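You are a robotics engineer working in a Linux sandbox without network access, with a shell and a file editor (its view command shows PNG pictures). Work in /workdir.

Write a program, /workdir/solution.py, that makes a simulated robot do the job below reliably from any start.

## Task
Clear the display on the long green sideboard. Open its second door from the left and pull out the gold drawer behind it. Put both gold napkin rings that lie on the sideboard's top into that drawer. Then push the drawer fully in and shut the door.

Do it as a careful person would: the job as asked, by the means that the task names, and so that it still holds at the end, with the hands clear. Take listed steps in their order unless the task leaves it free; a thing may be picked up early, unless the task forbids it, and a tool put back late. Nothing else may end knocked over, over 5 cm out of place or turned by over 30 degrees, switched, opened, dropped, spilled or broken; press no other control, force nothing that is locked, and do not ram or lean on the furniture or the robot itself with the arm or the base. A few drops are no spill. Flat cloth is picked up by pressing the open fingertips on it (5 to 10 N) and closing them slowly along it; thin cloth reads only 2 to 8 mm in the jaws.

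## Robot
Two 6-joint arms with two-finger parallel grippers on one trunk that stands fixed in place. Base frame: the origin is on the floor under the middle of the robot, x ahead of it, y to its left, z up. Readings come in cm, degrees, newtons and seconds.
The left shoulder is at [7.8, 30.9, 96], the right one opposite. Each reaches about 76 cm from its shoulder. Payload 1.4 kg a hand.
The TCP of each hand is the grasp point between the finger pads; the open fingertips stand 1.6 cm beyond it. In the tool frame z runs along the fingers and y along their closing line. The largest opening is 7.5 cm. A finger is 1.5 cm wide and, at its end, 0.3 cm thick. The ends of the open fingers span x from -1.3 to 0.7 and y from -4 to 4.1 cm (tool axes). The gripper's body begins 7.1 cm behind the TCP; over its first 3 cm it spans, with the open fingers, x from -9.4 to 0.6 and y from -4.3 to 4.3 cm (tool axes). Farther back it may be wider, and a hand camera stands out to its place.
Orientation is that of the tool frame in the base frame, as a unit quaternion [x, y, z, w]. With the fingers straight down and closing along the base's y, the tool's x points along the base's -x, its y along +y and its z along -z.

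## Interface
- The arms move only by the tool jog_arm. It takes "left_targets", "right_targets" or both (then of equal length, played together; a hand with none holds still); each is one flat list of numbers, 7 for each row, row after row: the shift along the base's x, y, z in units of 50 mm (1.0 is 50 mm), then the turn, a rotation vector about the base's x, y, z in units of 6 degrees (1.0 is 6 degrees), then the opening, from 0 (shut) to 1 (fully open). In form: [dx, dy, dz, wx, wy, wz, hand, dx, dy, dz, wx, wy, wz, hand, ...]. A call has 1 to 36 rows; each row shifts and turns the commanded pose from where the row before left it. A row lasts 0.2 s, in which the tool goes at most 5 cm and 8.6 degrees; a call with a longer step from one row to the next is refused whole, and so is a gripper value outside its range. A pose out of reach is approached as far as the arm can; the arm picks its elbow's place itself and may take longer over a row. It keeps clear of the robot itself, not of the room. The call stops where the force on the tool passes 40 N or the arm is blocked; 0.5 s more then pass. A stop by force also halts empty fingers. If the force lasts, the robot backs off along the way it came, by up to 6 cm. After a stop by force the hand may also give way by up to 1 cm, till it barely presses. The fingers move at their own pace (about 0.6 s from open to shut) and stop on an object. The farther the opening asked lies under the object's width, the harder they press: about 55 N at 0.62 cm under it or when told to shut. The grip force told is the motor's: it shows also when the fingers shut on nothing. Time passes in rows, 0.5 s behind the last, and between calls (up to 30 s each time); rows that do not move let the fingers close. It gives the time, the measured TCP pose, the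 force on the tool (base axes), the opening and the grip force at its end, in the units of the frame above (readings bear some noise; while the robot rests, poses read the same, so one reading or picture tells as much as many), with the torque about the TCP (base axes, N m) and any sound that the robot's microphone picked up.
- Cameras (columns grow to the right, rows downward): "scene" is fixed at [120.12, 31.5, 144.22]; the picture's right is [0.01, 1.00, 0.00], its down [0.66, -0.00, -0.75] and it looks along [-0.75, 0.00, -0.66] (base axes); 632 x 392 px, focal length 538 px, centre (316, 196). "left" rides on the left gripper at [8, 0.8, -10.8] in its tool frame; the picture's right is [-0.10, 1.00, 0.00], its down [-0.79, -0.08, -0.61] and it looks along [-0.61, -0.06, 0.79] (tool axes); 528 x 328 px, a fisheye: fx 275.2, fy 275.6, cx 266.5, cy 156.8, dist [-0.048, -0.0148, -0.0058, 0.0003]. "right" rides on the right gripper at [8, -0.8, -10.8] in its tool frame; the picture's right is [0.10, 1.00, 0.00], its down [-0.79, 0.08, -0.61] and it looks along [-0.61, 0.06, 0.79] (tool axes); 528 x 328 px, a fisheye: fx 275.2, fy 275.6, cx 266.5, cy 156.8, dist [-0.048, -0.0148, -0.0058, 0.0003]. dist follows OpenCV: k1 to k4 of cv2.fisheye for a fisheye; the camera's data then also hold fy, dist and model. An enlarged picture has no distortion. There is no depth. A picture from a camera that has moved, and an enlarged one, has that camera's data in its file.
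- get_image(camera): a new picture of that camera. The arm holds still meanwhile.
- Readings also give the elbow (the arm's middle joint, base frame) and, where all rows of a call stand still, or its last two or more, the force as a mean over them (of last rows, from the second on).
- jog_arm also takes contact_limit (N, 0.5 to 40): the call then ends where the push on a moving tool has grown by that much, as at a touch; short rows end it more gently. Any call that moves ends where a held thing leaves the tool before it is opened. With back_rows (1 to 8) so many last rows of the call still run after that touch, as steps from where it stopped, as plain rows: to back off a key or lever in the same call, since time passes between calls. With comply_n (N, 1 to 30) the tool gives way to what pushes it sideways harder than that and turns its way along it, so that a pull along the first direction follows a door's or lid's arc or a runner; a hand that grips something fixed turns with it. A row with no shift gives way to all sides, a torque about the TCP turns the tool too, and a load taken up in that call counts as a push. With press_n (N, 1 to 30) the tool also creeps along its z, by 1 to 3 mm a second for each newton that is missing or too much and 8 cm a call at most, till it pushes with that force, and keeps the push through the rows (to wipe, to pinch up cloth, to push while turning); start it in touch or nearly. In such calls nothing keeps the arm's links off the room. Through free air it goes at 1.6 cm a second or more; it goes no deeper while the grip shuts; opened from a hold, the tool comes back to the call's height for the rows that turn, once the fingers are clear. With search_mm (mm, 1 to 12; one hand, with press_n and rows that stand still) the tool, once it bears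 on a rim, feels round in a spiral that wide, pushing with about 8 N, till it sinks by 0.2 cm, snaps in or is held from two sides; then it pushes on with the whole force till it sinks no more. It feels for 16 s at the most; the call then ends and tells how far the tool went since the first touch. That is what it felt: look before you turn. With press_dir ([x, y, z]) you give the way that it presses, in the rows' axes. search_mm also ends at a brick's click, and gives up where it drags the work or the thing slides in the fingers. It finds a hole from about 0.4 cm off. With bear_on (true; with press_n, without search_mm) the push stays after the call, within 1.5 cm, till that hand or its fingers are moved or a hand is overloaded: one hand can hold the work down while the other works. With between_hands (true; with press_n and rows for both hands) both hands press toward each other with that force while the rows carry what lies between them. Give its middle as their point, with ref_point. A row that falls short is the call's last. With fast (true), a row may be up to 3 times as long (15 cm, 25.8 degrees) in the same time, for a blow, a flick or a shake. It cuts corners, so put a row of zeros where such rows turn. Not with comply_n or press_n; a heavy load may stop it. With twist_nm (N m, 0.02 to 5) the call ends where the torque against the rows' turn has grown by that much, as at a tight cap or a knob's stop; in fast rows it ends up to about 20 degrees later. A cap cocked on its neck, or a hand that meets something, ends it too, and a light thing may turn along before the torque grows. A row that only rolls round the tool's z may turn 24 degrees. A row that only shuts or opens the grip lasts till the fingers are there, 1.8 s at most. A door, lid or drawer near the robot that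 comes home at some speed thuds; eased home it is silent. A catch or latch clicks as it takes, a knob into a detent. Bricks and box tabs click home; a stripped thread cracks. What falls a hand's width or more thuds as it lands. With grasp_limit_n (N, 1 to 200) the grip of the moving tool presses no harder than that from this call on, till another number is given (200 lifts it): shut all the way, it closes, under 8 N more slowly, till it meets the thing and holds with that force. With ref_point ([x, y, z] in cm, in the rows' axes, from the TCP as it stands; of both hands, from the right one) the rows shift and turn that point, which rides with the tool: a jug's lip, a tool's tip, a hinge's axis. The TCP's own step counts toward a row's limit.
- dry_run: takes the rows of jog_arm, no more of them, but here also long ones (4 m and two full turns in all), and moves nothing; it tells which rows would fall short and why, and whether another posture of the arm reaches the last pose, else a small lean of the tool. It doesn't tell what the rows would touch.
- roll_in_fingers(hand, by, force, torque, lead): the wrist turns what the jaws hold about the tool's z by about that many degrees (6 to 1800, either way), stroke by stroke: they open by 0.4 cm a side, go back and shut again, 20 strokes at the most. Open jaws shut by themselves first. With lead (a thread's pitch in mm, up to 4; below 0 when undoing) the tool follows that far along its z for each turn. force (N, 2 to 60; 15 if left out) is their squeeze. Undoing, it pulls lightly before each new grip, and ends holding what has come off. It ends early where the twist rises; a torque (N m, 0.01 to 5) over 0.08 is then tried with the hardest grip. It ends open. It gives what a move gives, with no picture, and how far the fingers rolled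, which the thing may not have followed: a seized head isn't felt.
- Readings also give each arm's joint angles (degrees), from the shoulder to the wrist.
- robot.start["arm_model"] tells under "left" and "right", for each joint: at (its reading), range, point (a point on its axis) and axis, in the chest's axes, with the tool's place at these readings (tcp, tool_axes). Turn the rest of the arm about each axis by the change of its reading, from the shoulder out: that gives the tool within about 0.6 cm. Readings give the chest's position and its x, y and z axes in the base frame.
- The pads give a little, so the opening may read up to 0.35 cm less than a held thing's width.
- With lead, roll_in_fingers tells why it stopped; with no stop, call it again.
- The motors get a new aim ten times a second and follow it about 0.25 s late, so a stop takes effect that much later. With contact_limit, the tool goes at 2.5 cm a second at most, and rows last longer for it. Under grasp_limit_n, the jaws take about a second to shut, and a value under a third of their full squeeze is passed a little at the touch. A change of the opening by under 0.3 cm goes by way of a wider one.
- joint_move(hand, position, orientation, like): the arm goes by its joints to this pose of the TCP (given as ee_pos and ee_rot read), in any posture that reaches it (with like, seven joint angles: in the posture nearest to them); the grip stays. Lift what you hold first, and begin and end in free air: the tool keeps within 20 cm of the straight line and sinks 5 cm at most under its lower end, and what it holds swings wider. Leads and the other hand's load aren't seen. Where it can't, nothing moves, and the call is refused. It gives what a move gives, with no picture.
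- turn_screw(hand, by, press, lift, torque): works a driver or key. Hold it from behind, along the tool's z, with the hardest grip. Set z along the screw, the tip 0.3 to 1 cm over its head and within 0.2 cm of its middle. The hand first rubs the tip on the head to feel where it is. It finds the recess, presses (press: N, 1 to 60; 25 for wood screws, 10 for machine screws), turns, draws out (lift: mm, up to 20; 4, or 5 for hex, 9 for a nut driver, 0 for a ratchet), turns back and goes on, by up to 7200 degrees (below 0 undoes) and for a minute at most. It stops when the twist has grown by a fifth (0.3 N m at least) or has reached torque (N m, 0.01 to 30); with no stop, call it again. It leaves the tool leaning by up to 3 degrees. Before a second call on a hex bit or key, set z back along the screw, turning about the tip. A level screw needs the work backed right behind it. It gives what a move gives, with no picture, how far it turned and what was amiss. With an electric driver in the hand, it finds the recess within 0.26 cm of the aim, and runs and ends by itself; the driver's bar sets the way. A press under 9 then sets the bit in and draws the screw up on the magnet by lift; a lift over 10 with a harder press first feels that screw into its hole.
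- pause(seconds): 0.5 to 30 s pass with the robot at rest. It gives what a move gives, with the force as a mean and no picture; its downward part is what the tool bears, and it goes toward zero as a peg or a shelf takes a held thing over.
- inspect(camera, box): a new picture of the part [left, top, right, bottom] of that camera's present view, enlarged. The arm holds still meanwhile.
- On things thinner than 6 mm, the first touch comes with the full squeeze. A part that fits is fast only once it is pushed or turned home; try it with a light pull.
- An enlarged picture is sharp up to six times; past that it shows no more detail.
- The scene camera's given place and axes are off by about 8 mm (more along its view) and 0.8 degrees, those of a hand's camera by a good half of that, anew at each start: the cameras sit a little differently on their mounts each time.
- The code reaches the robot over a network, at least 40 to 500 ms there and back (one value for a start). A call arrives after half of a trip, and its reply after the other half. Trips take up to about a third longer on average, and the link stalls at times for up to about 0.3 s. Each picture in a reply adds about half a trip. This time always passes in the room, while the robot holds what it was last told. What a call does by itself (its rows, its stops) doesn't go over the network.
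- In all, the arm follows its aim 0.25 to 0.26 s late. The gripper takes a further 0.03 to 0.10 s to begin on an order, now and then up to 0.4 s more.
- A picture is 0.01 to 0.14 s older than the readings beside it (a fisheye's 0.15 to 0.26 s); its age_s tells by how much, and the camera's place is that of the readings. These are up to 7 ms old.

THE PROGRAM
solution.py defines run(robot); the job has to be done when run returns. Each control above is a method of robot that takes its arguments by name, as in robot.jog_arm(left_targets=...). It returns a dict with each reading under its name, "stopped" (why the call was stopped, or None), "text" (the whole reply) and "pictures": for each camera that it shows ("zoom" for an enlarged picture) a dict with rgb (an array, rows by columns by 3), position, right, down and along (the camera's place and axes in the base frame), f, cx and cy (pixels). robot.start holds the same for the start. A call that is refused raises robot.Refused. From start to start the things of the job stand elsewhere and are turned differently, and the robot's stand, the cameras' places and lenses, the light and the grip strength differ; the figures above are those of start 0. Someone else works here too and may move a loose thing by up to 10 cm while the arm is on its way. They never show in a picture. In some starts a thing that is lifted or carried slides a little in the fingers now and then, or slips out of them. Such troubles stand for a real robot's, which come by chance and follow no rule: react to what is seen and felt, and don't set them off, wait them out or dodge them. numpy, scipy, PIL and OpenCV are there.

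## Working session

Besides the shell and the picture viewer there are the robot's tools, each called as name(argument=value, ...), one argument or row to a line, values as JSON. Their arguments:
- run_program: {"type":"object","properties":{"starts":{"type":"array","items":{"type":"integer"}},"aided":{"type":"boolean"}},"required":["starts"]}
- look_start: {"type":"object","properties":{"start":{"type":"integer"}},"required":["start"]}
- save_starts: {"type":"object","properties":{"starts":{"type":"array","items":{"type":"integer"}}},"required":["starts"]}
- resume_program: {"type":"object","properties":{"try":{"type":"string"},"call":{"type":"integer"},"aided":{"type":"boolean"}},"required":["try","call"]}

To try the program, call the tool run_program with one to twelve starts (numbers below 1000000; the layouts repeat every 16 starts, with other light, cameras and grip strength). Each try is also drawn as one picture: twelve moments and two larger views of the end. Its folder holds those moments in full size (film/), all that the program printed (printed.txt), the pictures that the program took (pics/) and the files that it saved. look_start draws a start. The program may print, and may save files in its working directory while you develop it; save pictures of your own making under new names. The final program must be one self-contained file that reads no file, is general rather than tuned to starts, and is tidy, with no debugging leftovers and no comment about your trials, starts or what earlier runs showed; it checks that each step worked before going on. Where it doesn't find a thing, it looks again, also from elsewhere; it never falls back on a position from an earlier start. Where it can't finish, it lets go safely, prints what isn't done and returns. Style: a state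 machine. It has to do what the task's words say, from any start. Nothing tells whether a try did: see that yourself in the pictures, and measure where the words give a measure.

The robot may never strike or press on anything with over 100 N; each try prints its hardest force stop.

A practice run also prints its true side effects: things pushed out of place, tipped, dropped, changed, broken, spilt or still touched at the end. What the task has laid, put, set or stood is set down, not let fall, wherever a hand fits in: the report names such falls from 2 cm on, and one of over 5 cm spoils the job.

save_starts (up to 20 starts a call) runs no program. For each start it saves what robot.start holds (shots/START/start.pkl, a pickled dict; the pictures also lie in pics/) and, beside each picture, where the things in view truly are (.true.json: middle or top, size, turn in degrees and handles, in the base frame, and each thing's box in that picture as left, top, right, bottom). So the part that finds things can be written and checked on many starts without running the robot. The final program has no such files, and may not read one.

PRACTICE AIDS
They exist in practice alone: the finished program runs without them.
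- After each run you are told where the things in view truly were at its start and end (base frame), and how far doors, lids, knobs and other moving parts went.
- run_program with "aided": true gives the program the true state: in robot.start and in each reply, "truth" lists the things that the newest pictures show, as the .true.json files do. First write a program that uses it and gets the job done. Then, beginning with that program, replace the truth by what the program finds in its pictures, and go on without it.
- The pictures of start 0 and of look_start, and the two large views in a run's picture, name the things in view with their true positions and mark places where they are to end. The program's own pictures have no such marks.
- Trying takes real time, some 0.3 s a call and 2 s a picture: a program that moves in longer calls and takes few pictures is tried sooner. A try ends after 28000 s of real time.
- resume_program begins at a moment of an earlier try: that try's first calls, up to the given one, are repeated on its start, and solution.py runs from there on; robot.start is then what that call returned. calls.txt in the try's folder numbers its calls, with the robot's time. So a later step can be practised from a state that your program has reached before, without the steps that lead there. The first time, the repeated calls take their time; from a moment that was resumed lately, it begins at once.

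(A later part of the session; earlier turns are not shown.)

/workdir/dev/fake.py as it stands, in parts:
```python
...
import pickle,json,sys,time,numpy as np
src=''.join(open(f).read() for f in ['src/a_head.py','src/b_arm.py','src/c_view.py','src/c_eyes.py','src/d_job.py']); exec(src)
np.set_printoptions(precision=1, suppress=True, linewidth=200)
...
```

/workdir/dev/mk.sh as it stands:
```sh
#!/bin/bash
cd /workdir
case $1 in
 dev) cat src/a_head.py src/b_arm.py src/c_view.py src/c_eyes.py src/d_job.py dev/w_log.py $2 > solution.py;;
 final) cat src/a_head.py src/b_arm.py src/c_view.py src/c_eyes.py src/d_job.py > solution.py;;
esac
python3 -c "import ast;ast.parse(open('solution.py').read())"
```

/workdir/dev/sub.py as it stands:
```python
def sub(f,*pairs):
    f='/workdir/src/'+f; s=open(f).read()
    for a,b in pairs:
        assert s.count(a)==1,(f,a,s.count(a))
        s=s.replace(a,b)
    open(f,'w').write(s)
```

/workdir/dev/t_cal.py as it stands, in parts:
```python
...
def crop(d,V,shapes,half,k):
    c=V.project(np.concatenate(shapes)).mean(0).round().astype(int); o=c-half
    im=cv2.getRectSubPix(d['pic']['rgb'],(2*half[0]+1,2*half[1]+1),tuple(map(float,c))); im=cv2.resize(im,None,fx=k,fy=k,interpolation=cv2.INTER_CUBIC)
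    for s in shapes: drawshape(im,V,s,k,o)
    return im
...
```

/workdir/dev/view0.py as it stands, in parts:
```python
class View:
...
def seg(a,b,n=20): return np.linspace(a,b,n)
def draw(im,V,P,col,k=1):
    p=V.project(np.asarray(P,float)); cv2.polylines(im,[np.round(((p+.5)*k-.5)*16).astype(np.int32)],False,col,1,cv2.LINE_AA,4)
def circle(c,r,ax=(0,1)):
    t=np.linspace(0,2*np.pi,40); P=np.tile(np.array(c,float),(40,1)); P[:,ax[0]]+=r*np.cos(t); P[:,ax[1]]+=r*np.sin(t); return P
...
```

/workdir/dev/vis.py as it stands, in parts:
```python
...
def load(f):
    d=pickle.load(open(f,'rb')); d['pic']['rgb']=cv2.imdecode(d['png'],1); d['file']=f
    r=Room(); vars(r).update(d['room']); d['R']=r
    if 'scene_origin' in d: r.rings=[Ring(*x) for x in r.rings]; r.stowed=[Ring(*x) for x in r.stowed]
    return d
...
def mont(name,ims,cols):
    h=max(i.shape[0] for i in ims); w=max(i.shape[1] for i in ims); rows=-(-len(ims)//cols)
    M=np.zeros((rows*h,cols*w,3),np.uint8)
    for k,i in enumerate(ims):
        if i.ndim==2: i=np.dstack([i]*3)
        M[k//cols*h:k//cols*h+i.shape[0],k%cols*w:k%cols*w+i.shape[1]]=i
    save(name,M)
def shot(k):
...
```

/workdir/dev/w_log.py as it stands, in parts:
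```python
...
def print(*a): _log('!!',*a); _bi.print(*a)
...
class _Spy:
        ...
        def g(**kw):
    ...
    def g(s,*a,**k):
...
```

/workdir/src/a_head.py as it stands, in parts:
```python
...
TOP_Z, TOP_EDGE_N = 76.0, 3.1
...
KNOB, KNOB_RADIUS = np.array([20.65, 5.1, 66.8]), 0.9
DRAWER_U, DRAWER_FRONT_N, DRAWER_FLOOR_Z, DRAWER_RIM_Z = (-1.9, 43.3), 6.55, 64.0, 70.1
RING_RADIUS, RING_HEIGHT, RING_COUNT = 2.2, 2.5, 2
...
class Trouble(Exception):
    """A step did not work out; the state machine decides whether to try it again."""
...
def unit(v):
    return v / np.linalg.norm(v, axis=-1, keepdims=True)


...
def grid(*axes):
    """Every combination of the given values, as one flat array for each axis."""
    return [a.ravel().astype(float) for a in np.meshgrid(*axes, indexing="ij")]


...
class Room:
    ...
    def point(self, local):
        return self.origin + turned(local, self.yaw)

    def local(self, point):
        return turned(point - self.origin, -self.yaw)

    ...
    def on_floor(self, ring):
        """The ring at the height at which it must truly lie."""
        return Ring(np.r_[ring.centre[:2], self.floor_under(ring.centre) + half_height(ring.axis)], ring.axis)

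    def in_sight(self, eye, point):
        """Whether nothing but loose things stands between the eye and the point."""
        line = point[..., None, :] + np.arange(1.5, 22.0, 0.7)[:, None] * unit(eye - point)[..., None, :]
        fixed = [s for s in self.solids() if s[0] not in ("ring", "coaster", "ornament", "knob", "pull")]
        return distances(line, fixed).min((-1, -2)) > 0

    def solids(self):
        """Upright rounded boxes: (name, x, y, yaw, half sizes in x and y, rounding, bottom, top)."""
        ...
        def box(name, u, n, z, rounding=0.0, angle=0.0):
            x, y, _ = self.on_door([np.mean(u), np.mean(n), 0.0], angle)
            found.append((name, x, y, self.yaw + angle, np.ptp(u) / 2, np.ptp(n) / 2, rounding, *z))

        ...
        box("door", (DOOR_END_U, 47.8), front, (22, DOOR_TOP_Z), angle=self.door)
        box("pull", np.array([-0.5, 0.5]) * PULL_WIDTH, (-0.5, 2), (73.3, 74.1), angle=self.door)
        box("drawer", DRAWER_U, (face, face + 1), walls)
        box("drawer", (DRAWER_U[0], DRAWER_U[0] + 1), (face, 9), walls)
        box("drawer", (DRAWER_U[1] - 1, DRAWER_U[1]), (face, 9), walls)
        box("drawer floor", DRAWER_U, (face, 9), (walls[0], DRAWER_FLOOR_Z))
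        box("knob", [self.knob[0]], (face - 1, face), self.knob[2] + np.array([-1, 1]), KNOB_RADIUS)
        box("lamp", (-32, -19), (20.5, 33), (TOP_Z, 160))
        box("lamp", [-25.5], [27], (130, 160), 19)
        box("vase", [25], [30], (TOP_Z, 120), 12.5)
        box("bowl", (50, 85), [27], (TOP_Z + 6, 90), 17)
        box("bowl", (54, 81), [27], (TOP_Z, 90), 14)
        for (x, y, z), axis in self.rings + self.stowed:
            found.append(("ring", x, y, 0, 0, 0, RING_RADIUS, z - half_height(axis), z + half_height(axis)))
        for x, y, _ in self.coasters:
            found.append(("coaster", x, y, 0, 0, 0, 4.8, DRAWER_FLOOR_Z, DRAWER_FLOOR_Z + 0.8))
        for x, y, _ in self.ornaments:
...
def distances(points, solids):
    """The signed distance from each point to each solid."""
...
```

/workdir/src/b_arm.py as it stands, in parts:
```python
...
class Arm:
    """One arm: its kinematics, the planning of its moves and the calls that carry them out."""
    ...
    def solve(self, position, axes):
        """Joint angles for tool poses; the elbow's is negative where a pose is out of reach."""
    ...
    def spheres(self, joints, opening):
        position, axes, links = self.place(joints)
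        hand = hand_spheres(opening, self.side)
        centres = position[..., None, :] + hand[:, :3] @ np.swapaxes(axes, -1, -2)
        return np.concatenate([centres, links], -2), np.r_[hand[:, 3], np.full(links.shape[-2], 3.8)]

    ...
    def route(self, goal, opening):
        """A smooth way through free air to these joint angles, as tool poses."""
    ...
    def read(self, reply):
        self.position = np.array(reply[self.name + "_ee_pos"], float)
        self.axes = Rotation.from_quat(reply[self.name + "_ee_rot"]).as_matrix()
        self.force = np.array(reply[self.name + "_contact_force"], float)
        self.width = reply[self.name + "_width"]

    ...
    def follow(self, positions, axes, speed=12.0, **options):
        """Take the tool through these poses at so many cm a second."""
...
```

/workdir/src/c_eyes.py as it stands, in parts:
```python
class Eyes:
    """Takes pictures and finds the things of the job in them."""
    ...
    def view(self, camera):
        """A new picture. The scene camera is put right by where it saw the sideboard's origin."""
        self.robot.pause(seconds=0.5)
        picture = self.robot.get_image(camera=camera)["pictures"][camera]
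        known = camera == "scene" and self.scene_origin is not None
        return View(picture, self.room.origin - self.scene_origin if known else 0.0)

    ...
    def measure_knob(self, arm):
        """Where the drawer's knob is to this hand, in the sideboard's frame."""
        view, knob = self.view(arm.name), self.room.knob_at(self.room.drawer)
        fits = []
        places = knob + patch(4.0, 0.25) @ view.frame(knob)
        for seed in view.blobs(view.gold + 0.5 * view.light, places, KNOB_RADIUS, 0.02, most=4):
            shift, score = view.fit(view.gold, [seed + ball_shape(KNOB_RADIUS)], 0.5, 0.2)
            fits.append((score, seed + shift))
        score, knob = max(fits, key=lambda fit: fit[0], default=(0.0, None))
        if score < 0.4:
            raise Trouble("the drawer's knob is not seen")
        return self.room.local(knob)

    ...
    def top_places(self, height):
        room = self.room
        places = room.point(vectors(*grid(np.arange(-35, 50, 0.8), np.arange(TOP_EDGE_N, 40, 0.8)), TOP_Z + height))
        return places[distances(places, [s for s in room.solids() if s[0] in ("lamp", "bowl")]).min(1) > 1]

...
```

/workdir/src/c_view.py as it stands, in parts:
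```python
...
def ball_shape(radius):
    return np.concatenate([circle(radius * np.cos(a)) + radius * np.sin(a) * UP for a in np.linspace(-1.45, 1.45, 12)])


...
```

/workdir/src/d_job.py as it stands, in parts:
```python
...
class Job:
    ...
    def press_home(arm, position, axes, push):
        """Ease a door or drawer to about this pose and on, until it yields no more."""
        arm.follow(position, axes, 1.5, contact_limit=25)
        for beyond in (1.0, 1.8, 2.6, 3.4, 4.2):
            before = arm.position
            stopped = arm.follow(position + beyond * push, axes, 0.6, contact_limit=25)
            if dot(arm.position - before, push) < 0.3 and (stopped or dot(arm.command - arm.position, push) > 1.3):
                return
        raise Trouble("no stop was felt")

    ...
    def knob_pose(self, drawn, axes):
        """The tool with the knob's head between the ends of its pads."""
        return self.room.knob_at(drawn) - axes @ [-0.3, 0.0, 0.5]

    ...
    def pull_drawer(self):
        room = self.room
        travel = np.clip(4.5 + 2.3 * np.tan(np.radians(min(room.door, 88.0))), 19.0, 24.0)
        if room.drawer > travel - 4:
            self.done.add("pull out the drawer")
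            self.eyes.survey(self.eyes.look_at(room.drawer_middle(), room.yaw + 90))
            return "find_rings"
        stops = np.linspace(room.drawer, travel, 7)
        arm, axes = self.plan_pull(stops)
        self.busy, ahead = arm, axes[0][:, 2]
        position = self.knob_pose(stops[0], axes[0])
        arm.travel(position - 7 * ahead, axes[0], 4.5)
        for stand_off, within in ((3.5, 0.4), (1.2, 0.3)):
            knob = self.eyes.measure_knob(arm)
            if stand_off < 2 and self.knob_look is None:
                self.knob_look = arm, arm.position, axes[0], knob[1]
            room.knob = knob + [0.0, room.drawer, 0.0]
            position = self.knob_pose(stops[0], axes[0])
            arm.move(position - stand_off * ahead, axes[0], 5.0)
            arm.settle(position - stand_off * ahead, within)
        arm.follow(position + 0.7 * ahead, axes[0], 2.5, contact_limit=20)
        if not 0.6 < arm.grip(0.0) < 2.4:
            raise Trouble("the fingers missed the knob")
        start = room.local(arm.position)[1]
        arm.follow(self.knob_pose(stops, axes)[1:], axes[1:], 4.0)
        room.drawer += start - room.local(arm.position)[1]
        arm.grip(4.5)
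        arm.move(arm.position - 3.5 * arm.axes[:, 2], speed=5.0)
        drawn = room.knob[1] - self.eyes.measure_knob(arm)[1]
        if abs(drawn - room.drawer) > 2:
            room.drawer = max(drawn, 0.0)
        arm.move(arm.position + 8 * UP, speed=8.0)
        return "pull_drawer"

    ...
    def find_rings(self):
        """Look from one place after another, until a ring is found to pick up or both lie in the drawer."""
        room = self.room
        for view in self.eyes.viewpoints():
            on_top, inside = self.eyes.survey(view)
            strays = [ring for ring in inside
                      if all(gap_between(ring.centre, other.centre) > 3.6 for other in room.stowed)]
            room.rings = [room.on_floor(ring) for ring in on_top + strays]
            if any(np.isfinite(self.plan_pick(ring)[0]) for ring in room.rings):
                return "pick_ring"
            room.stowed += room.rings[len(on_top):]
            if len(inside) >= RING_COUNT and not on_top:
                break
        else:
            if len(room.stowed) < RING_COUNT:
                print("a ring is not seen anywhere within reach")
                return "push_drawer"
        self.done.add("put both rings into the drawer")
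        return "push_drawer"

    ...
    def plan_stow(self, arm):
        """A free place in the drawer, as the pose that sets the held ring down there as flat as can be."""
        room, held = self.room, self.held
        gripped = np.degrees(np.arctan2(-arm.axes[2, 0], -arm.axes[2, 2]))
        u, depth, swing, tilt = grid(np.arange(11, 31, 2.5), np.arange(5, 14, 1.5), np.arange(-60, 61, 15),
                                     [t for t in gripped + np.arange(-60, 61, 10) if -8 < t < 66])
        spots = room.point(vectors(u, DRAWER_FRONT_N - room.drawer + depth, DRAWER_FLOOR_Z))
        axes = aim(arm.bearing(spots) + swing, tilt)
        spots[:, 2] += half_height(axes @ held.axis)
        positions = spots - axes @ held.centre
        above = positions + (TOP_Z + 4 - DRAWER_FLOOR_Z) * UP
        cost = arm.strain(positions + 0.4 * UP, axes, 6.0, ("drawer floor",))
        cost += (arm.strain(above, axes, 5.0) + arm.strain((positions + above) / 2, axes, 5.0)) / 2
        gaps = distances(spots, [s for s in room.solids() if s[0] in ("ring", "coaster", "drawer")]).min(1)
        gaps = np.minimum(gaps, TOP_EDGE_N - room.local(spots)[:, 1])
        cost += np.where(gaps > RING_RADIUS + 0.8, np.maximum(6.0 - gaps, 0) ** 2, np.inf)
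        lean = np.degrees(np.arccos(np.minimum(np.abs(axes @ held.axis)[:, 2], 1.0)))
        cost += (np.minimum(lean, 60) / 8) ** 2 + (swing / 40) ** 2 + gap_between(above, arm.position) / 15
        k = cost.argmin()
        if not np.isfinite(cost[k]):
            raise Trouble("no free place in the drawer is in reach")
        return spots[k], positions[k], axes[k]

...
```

View /workdir/v/a.png

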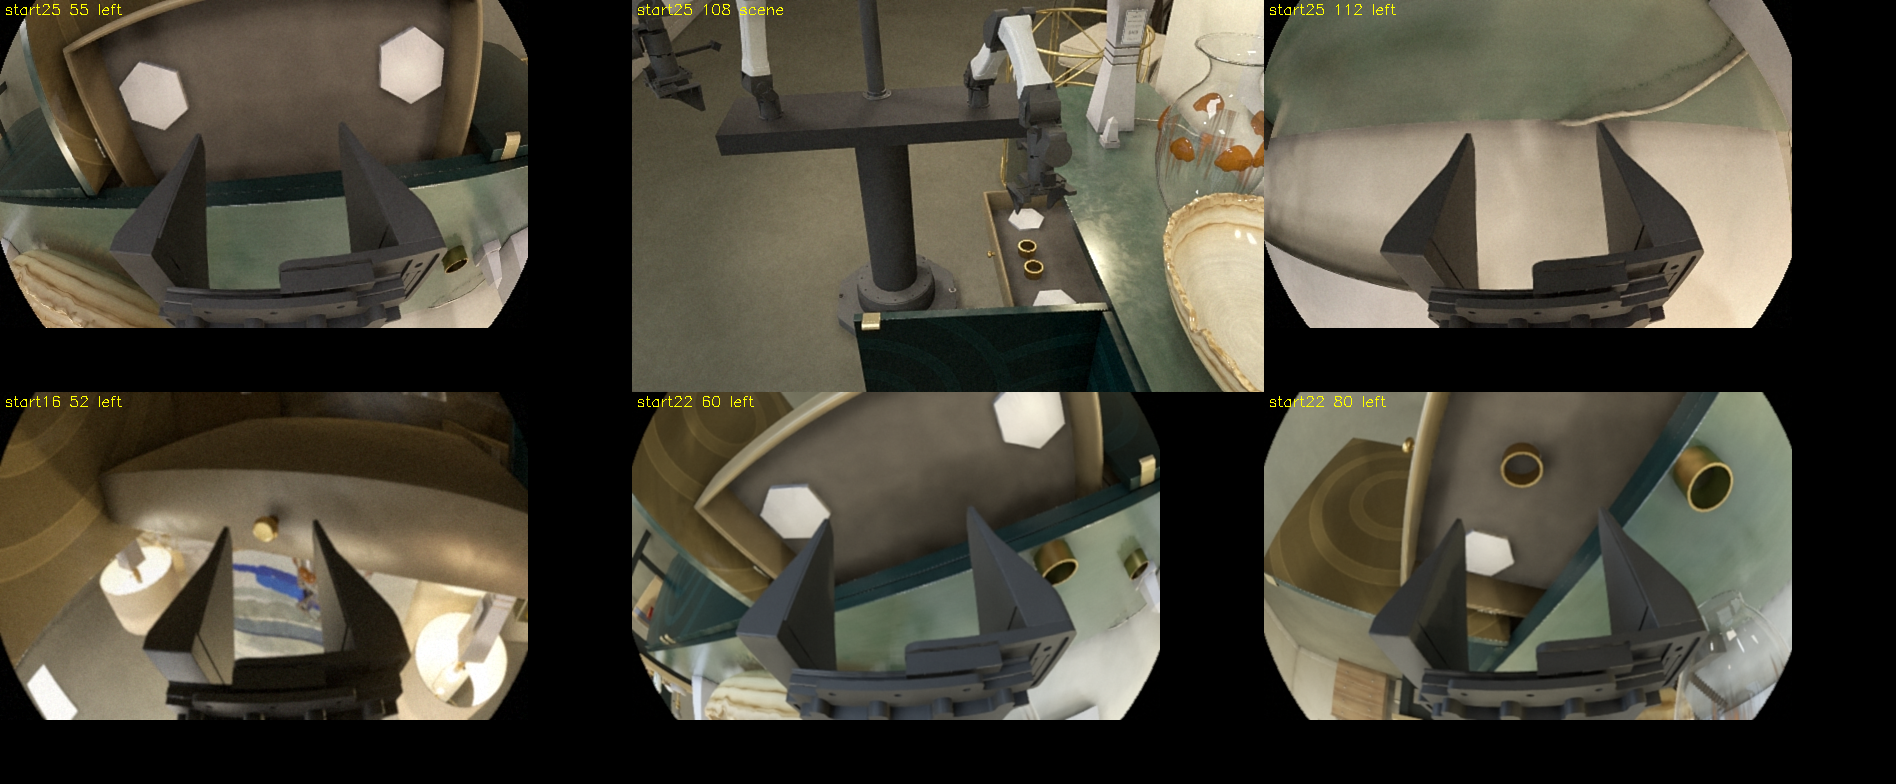

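```bash
cd /workdir && ls runs/012_start25/film | head -20; sed -n 108,113p runs/012_start25/calls.txt; cat > dev/t_route.py <<'E'
__name__='x'
exec(open('/workdir/dev/vis.py').read()); exec(open('/workdir/src/b_arm.py').read())
a=load('runs/012_start25/v108_find_rings.pkl'); b=load('runs/012_start25/v112_pick_ring.pkl'); R=b['R']
class Rb: start=a['state']
L,Rr=Arm(Rb,R,'left'),Arm(Rb,R,'right'); L.other=Rr; Rr.other=L
print('start',L.joints,a['state']['left_joint angles'])
j0=L.joints; Rb.start=b['state']; L2=Arm(Rb,R,'left'); print('goal',L2.joints,b['state']['left_joint angles'],R.local(np.array(b['state']['left_elbow'])))
P,A=L.route(L2.joints,6.8)
S=R.solids()
for p,ax in list(zip(P,A))[::3]:
    j=L.solve(p,ax); c,r=L.spheres(j,6.8); g=distances(c,S)-r[:,None]; i,k=np.unravel_index(g[-8:].argmin(),g[-8:].shape)
    print(j.round(),R.local(p).round(),'link',i,S[k][0],g[-8:].min().round(1),'elbow',R.local(c[-6]).round(),'fore end',R.local(c[-2]).round())
E
python3 dev/t_route.py; python3 -c "
import json
for t in json.load(open('/workdir/shots/25/pics/000_scene.true.json'))['things']: print(t['name'],t['centre'],t.get('size'))"
```

```text
00_0s.png
01_15s.png
02_34s.png
03_68s.png
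04_89s.png
05_116s.png
06_145s.png
07_179s.png
08_210s.png
09_250s.png
10_295s.png
11_366s.png
108 232.3 s get_image
109 242.0 s jog_arm
110 244.3 s jog_arm
111 245.7 s pause
112 246.1 s get_image
113 247.8 s pause
start [ 8.18 50.44 54.83 50.76 -0.54  0.42] [-8.2, 50.5, 0.0, 68.5, 50.8, 89.4, -0.5]
goal [ 69.6   46.6   56.15  36.29  11.27 -19.84] [-69.6, 46.5, 0.0, 70.1, 36.1, 101.3, 19.9] [-16.32   6.16 114.21]
[ 8. 50. 55. 51. -1.  0.] [22. -7. 82.] link 0 robot 14.6 elbow [ -2. -10. 113.] fore end [ 23.  -7. 106.]
[ 17.  46.  39.  52. -26.  27.] [30. -3. 95.] link 7 vase 11.7 elbow [ -4.  -7. 114.] fore end [ 20.  -0. 117.]
[ 23.  39.  28.  51. -43.  49.] [ 31.   0. 110.] link 7 vase 8.9 elbow [ -7.  -6. 117.] fore end [ 15.   3. 127.]
[ 25.  29.  23.  48. -48.  62.] [ 29.   0. 124.] link 4 lamp 16.2 elbow [-10.  -7. 119.] fore end [  8.   1. 134.]
[ 25.  19.  25.  40. -39.  65.] [ 25.   1. 134.] link 4 lamp 14.9 elbow [-14.  -9. 121.] fore end [  2.  -2. 139.]
[ 27.  11.  34.  29. -21.  61.] [ 21.   7. 139.] link 4 lamp 14.3 elbow [-17. -10. 122.] fore end [ -2.  -2. 140.]
[33.  8. 45. 17.  1. 51.] [ 16.  16. 138.] link 5 lamp 12.4 elbow [-19. -11. 122.] fore end [ -2.   0. 137.]
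[42. 10. 55.  7. 20. 38.] [  9.  27. 130.] link 5 lamp 8.6 elbow [-19.  -9. 122.] fore end [ -2.   6. 133.]
[53. 17. 62.  5. 30. 23.] [  2.  36. 119.] link 6 lamp 4.4 elbow [-18.  -6. 121.] fore end [ -3.  14. 126.]
[61. 27. 63. 11. 29.  7.] [ -4.  41. 106.] link 5 lamp 7.1 elbow [-17.  -1. 119.] fore end [ -5.  21. 119.]
[67. 39. 60. 25. 20. -9.] [-7. 40. 93.] link 4 lamp 5.4 elbow [-16.   3. 117.] fore end [ -7.  26. 113.]
second sideboard door [52.3, 46.7, 48.4] None
napkin ring [35.1, 61.0, 77.2] [4.4, 4.4, 2.5]
napkin ring [26.6, 64.3, 77.2] [4.4, 4.4, 2.5]
small marble obelisk [17.2, 67.0, 80.5] [4.5, 4.5, 9.0]
left lamp price tag [10.5, 71.2, 111.6] None
left marble lamp [4.8, 71.2, 114.3] [12.1, 11.5, 76.6]
```

View /workdir/runs/012_start25/film.png

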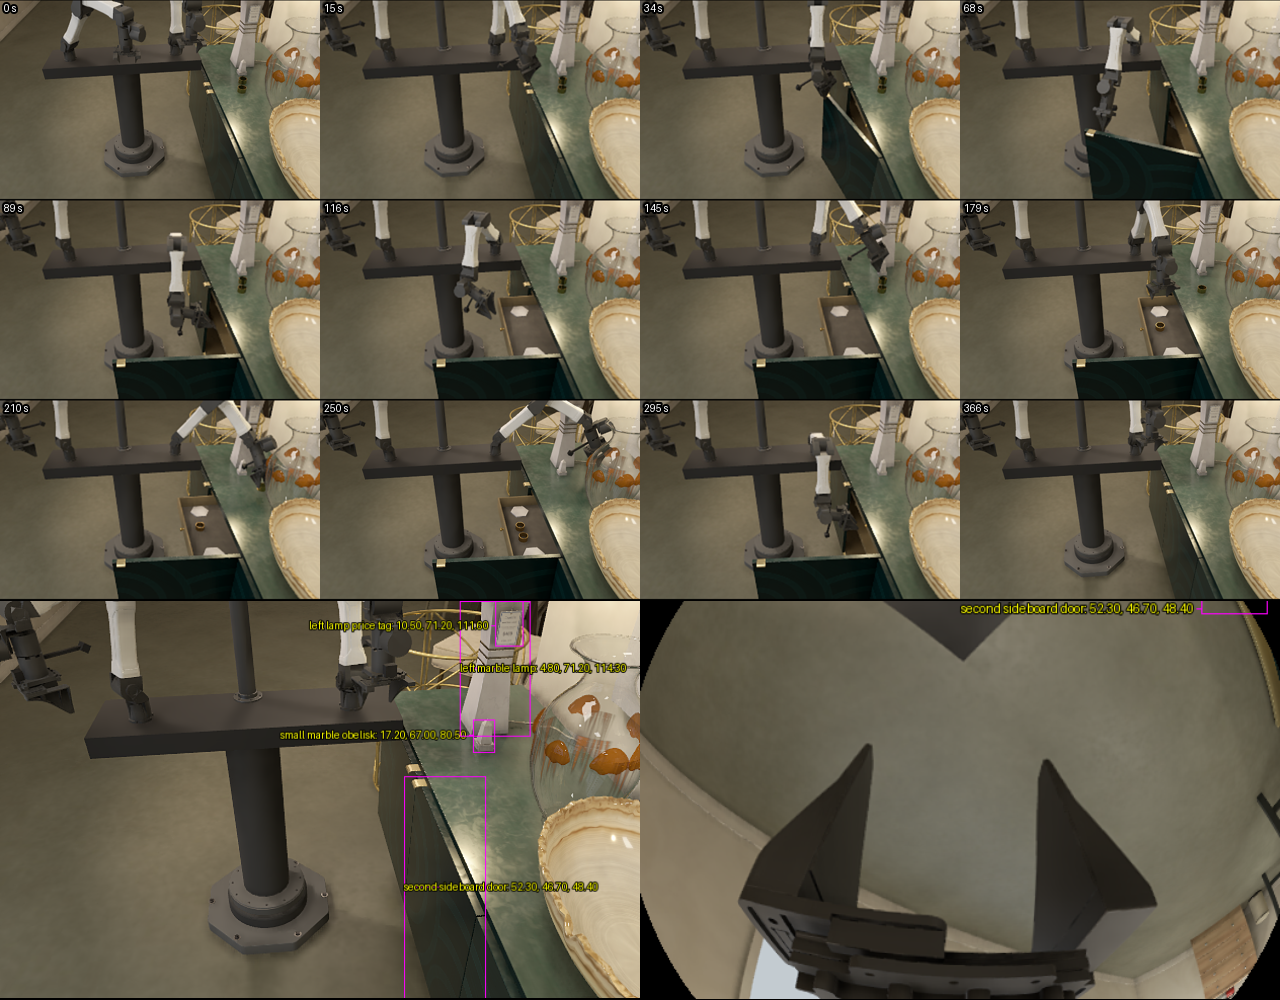

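```bash
cd /workdir && cat > dev/t_lamp.py <<'E'
__name__='x'
exec(open('/workdir/dev/vis.py').read()); exec(open('/workdir/dev/view0.py').read())
ims=[]
for a in ['012_start16:52','012_start25:51','012_start21:49','012_start22:56']:
    r,k=a.split(':'); d=load(glob.glob(f'runs/{r}/v{int(k):03d}_*')[0]); R=d['R']; V=View(d['pic']); im=cv2.resize(d['pic']['rgb'],None,fx=1.5,fy=1.5)
    for z,rad,col in ((130,19,(255,0,0)),(152.6,19,(0,0,255)),(122,19,(0,255,0))):
        draw(im,V,circle(R.point([-25.5,27,z]),rad),col,1.5)
    draw(im,V,R.point(seg([-25.5,27,76],[-25.5,27,152])),(255,0,255),1.5)
    ims.append(im[200:,300:])
mont('v/a.png',ims,2)
E
python3 dev/t_lamp.py; for k in 3 5 9 16 25 41; do python3 - <<E
exec(open('/workdir/dev/vis.py').read())
st,T,R=shot($k)
print($k,[(t['name'][:14],R.local(np.array(t['centre'])).round(1).tolist(),t.get('size')) for t in T if any(w in t['name'] for w in ('lamp','vase','bowl'))])
E
done
```

```text
3 [('left lamp pric', [-19.7, 26.9, 111.6], None), ('left marble la', [-25.5, 26.9, 114.3], [12.1, 11.5, 76.6])]
5 []
9 [('left marble la', [-25.4, 26.9, 114.3], [12.1, 11.5, 76.6])]
16 [('left marble la', [-25.4, 26.9, 114.3], [12.1, 11.5, 76.6])]
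25 [('left lamp pric', [-19.7, 26.9, 111.6], None), ('left marble la', [-25.4, 26.9, 114.3], [12.1, 11.5, 76.6])]
41 [('left lamp pric', [-19.7, 26.9, 111.6], None), ('left marble la', [-25.4, 26.9, 114.3], [12.1, 11.5, 76.6])]
```

View /workdir/v/a.png

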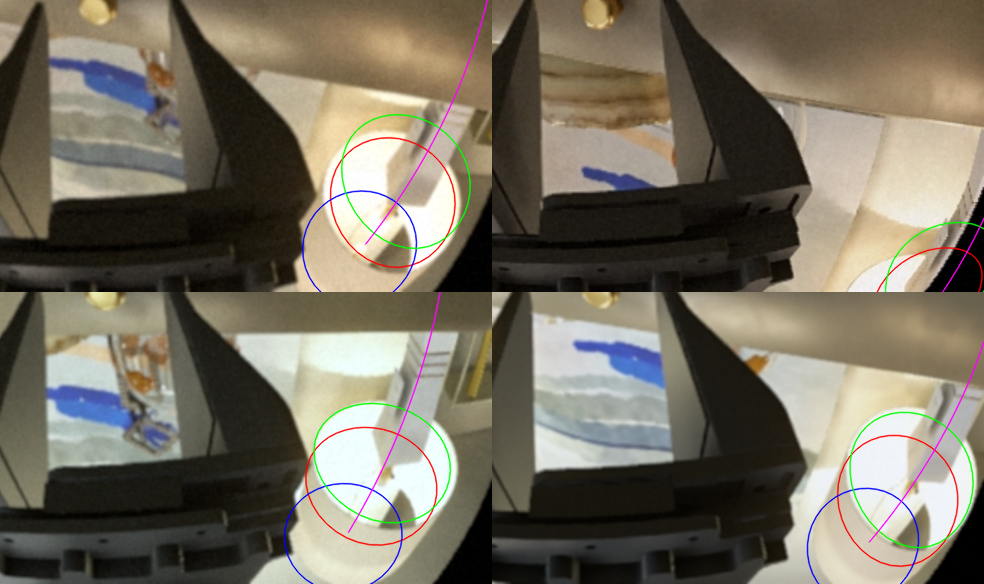

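```bash
cd /workdir && cat > dev/t_knob.py <<'E'
__name__='x'
exec(open('/workdir/dev/t_cal.py').read())
class A: name='x'
ims=[]
for r in sys.argv[1:]:
  o=[]
  for f in sorted(glob.glob(f'runs/{r}/v*_pull_drawer.pkl')+glob.glob(f'runs/{r}/v*_check_drawer_in.pkl')):
    d=load(f); room=d['R']; view=View(d['pic']); E=Eyes(None,room,[]); E.view=lambda c:view
    if d['state'][d['cam']+'_width']>5: continue
    sc=[]; ff=view.fit
    def fit(*a,**k):
        q=ff(*a,**k); sc.append(round(float(q[1]),2)); return q
    view.fit=fit
    try: k=E.measure_knob(A)
    except Trouble: o.append('NONE'+str(sc)); continue
    dr=d['alltruth']['coaster drawer'][0]['now']
    o.append('%s %s'%((k-KNOB+[0,dr,0]).round(1),sorted(sc)[::-1][:2]))
    if len(o) in(2,3): ims.append(crop(d,view,[room.point(k)+(knob_shape(room.yaw) if 'knob_shape' in globals() else ball_shape(.9))],np.array([28,28]),4))
  print(r[4:],' '.join(o))
mont('v/a.png',ims[:14],7)
E
python3 dev/t_knob.py 012_start16 012_start18 012_start21 012_start22 012_start25 012_start26 011_start19 011_start20 010_start17
```

```text
start16 [-0.3 -1.1  0.2] [0.84, 0.52] [-0.2 -1.1  0.2] [0.79, 0.57] [-1.4  2.8  6.9] [0.74, 0.73] [-0.3 -0.6  0.4] [0.89, 0.29] [-0.1 -0.8  0.3] [0.85, 0.28] [-0.2 -1.2  0.4] [0.88, 0.28] [-0.2 -1.2  0.2] [0.82, 0.67]
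start18 [ 1.4 -0.8 -0.4] [0.89, 0.54] [ 1.7 -0.7 -0.5] [0.88, 0.48] [ 1.8 -0.8 -0.4] [0.82, 0.46] [ 1.7 -0.6 -0.5] [0.85, 0.51]
start21 [ 0.3 -0.4  0.2] [0.87, 0.53] [ 0.1 -0.1  0.3] [0.86, 0.61] [0.3 0.1 0.3] [0.85, 0.68] [ 0.  -0.2  0.2] [0.88, 0.56]
start22 [-0.4 -0.9  0.1] [0.83, 0.52] [-0.5 -0.6  0.2] [0.87, 0.5] [-0.2 -0.2  0.5] [0.81, 0.34] [-0.5 -0.8  0.2] [0.85, 0.5]
start25 [ 0.2 -0.3 -0.4] [0.84, 0.6] [ 0.4  0.5 -0.5] [0.87, 0.58] [ 0.5  0.7 -0.4] [0.84, 0.56] [ 0.4  0.4 -0.5] [0.87, 0.64]
start26 [ 0.8 -0.8 -2.1] [0.88, 0.42] [ 0.8 -0.9 -2.4] [0.85, 0.55] [ 0.8 -0.9 -1.2] [0.8, 0.31] [ 0.7 -0.8 -2.4] [0.86, 0.53]
start19 [ 0.3 -1.   0.4] [0.82, 0.41] [ 0.1 -0.8  0.4] [0.87, 0.48] [-0.1 -0.1  0.3] [0.95, 0.36] [-0.1 -1.   0.3] [0.87, 0.5]
start20 [ 0.1 -0.4  0.6] [0.87, 0.87] [-0.2 -0.4  0.6] [0.86, 0.52] [0.9 0.3 0.2] [0.92, 0.31] [-0.1 -0.4  0.5] [0.89, 0.49]
start17 [ 0.1 -0.2 -0.5] [0.87, 0.55] [ 0.2 -0.3 -0.6] [0.86, 0.53] [ 0.8  0.7 -0.4] [0.81, 0.66] [ 0.2 -0.4 -0.7] [0.89, 0.51]
```

View /workdir/v/a.png

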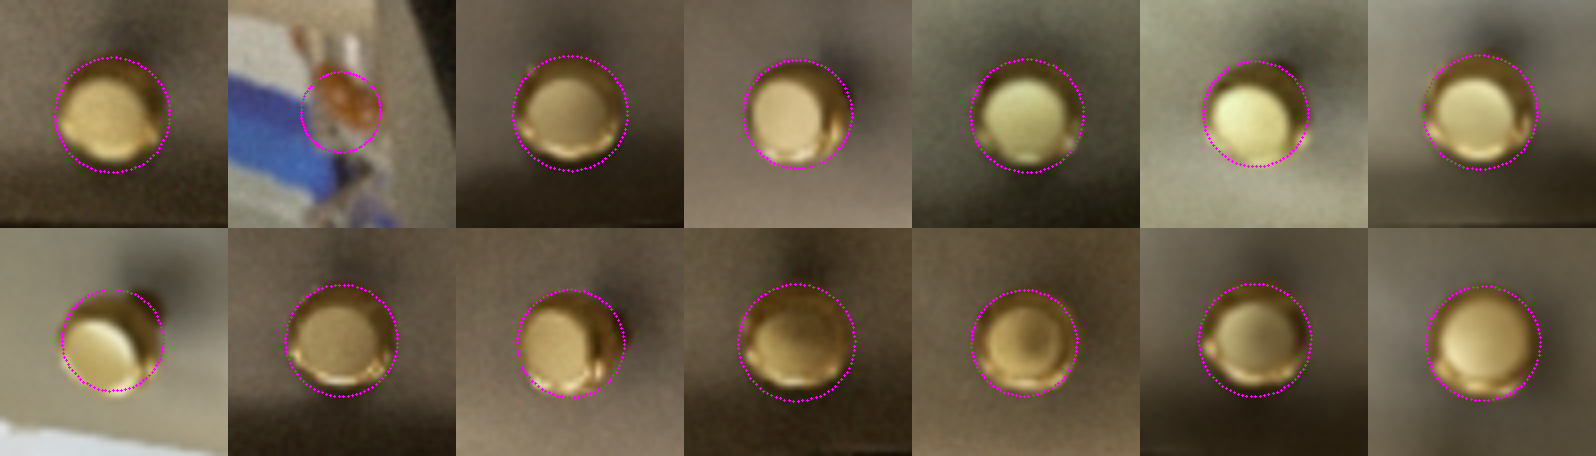

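```bash
cd /workdir && python3 - <<'E'
exec(open('/workdir/dev/sub.py').read())
sub('a_head.py',
('box("lamp", [-25.5], [27], (130, 160), 19)','box("lamp", [-25.5], [27], (121, 160), 21)'),
('''        line = point[..., None, :] + np.arange(1.5, 22.0, 0.7)[:, None] * unit(eye - point)[..., None, :]
''','''        far = np.linalg.norm(eye - point, axis=-1, keepdims=True)
        steps = np.minimum(np.r_[np.arange(1.5, 22.0, 0.7), np.arange(22.0, 80.0, 3.0)], far)
        line = point[..., None, :] + steps[..., None] * unit(eye - point)[..., None, :]
'''))
sub('c_eyes.py',
('''[seed + ball_shape(KNOB_RADIUS)], 0.5, 0.2)
            fits.append((score, seed + shift))
''','''[seed + ball_shape(KNOB_RADIUS + 0.03)], 0.5, 0.2)
            fits.append((score - 0.04 * np.linalg.norm(seed + shift - knob), seed + shift))
'''),
('''        if score < 0.4:
            raise Trouble("the drawer's knob''','''        if score < 0.5:
            raise Trouble("the drawer's knob'''),
('np.arange(TOP_EDGE_N, 40, 0.8)','np.arange(TOP_EDGE_N, 36, 0.8)'))
sub('d_job.py',
('4.5 + 2.3 * np.tan','4.5 + 2.0 * np.tan'),
('''            room.knob = knob + [0.0, room.drawer, 0.0]
            position = self.knob_pose(stops[0], axes[0])
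''','''            if room.drawer:
                room.drawer = max(room.knob[1] - knob[1], 0.0)
            room.knob = knob + [0.0, room.drawer, 0.0]
            position = self.knob_pose(room.drawer, axes[0])
'''),
('''        arm.follow(self.knob_pose(stops, axes)[1:], axes[1:], 4.0)
''','''        stops = np.linspace(room.drawer, max(travel, room.drawer), len(axes))
        arm.follow(self.knob_pose(stops, axes)[1:], axes[1:], 4.0)
'''),
('''        arm.follow(position, axes, 1.5, contact_limit=25)
        for beyond in (1.0, 1.8, 2.6, 3.4, 4.2):
            before = arm.position
            stopped = arm.follow(position + beyond * push, axes, 0.6, contact_limit=25)
''','''        for beyond in (0.0, 1.0, 1.8, 2.6, 3.4, 4.2):
            before, limit = arm.position, np.clip(25 + arm.force @ push, 10, 25)
            stopped = arm.follow(position + beyond * push, axes, 0.7, contact_limit=float(limit))
'''),
('''            room.rings = [room.on_floor(ring) for ring in on_top + strays]
''','''            on_top = on_top if len(inside) < RING_COUNT else []
            room.rings = [room.on_floor(ring) for ring in on_top + strays]
'''),
('if len(inside) >= RING_COUNT and not on_top:','if len(inside) >= RING_COUNT:'),
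('''grid(np.arange(11, 31, 2.5), np.arange(5, 14, 1.5)''','''grid(np.arange(12, 30, 2.1), np.arange(5, 14, 1.5)'''),
('''        cost += np.where(gaps > RING_RADIUS + 0.8, np.maximum(6.0 - gaps, 0) ** 2, np.inf)
''','''        cost += np.where(gaps > RING_RADIUS + 0.8, np.maximum(5.5 - gaps, 0) ** 2, np.inf)
        cost += np.maximum(np.abs(u - np.mean(DRAWER_U)) - 4.0, 0) ** 2
'''))
E
python3 dev/t_knob.py 012_start16 012_start26 011_start20 | cut -c1-300; dev/mk.sh dev; (python3 dev/fake.py 0 1 2 3 4 5 6 7 | tail -12) & (python3 dev/fake.py 8 9 10 11 12 13 14 31 | tail -12); wait
```

```text
start16 [-0.2 -0.6  0.4] [0.84, 0.52] [-0.1 -0.6  0.5] [0.78, 0.57] [ 0.2 -0.3  0.4] [0.73, 0.73] [-0.2 -0.   0.4] [0.88, 0.88] [-0.1 -0.2  0.4] [0.84, 0.28] [-0.2 -0.7  0.3] [0.88, 0.28] [-0.1 -0.7  0.4] [0.82, 0.67]
start26 [ 0.8 -0.3 -2.1] [0.88, 0.42] [ 0.7 -0.3 -2.2] [0.85, 0.54] [ 0.7 -0.2 -1.2] [0.8, 0.3] [ 0.7 -0.2 -2.2] [0.86, 0.54]
start20 [0.1 0.3 0.8] [0.87, 0.87] [-0.2  0.2  0.8] [0.85, 0.52] [1.  0.9 0.2] [0.91, 0.31] [-0.2  0.2  0.7] [0.89, 0.49]
start 8 The job is done.
start 9 The job is done.
start 10 The job is done.
start 11 The job is done.
start 12 The job is done.
start 13 The job is done.
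start 14 The job is done.
start 31 The job is done.
start 0 The job is done.
start 1 The job is done.
start 2 The job is done.
start 3 The job is done.
start 4      !! margin check_door_shut left [136.2  60.3  27.1 -10.9  58.5  93.6]
The job is done.
start 5 The job is done.
start 6 The job is done.
start 7 The job is done.
```

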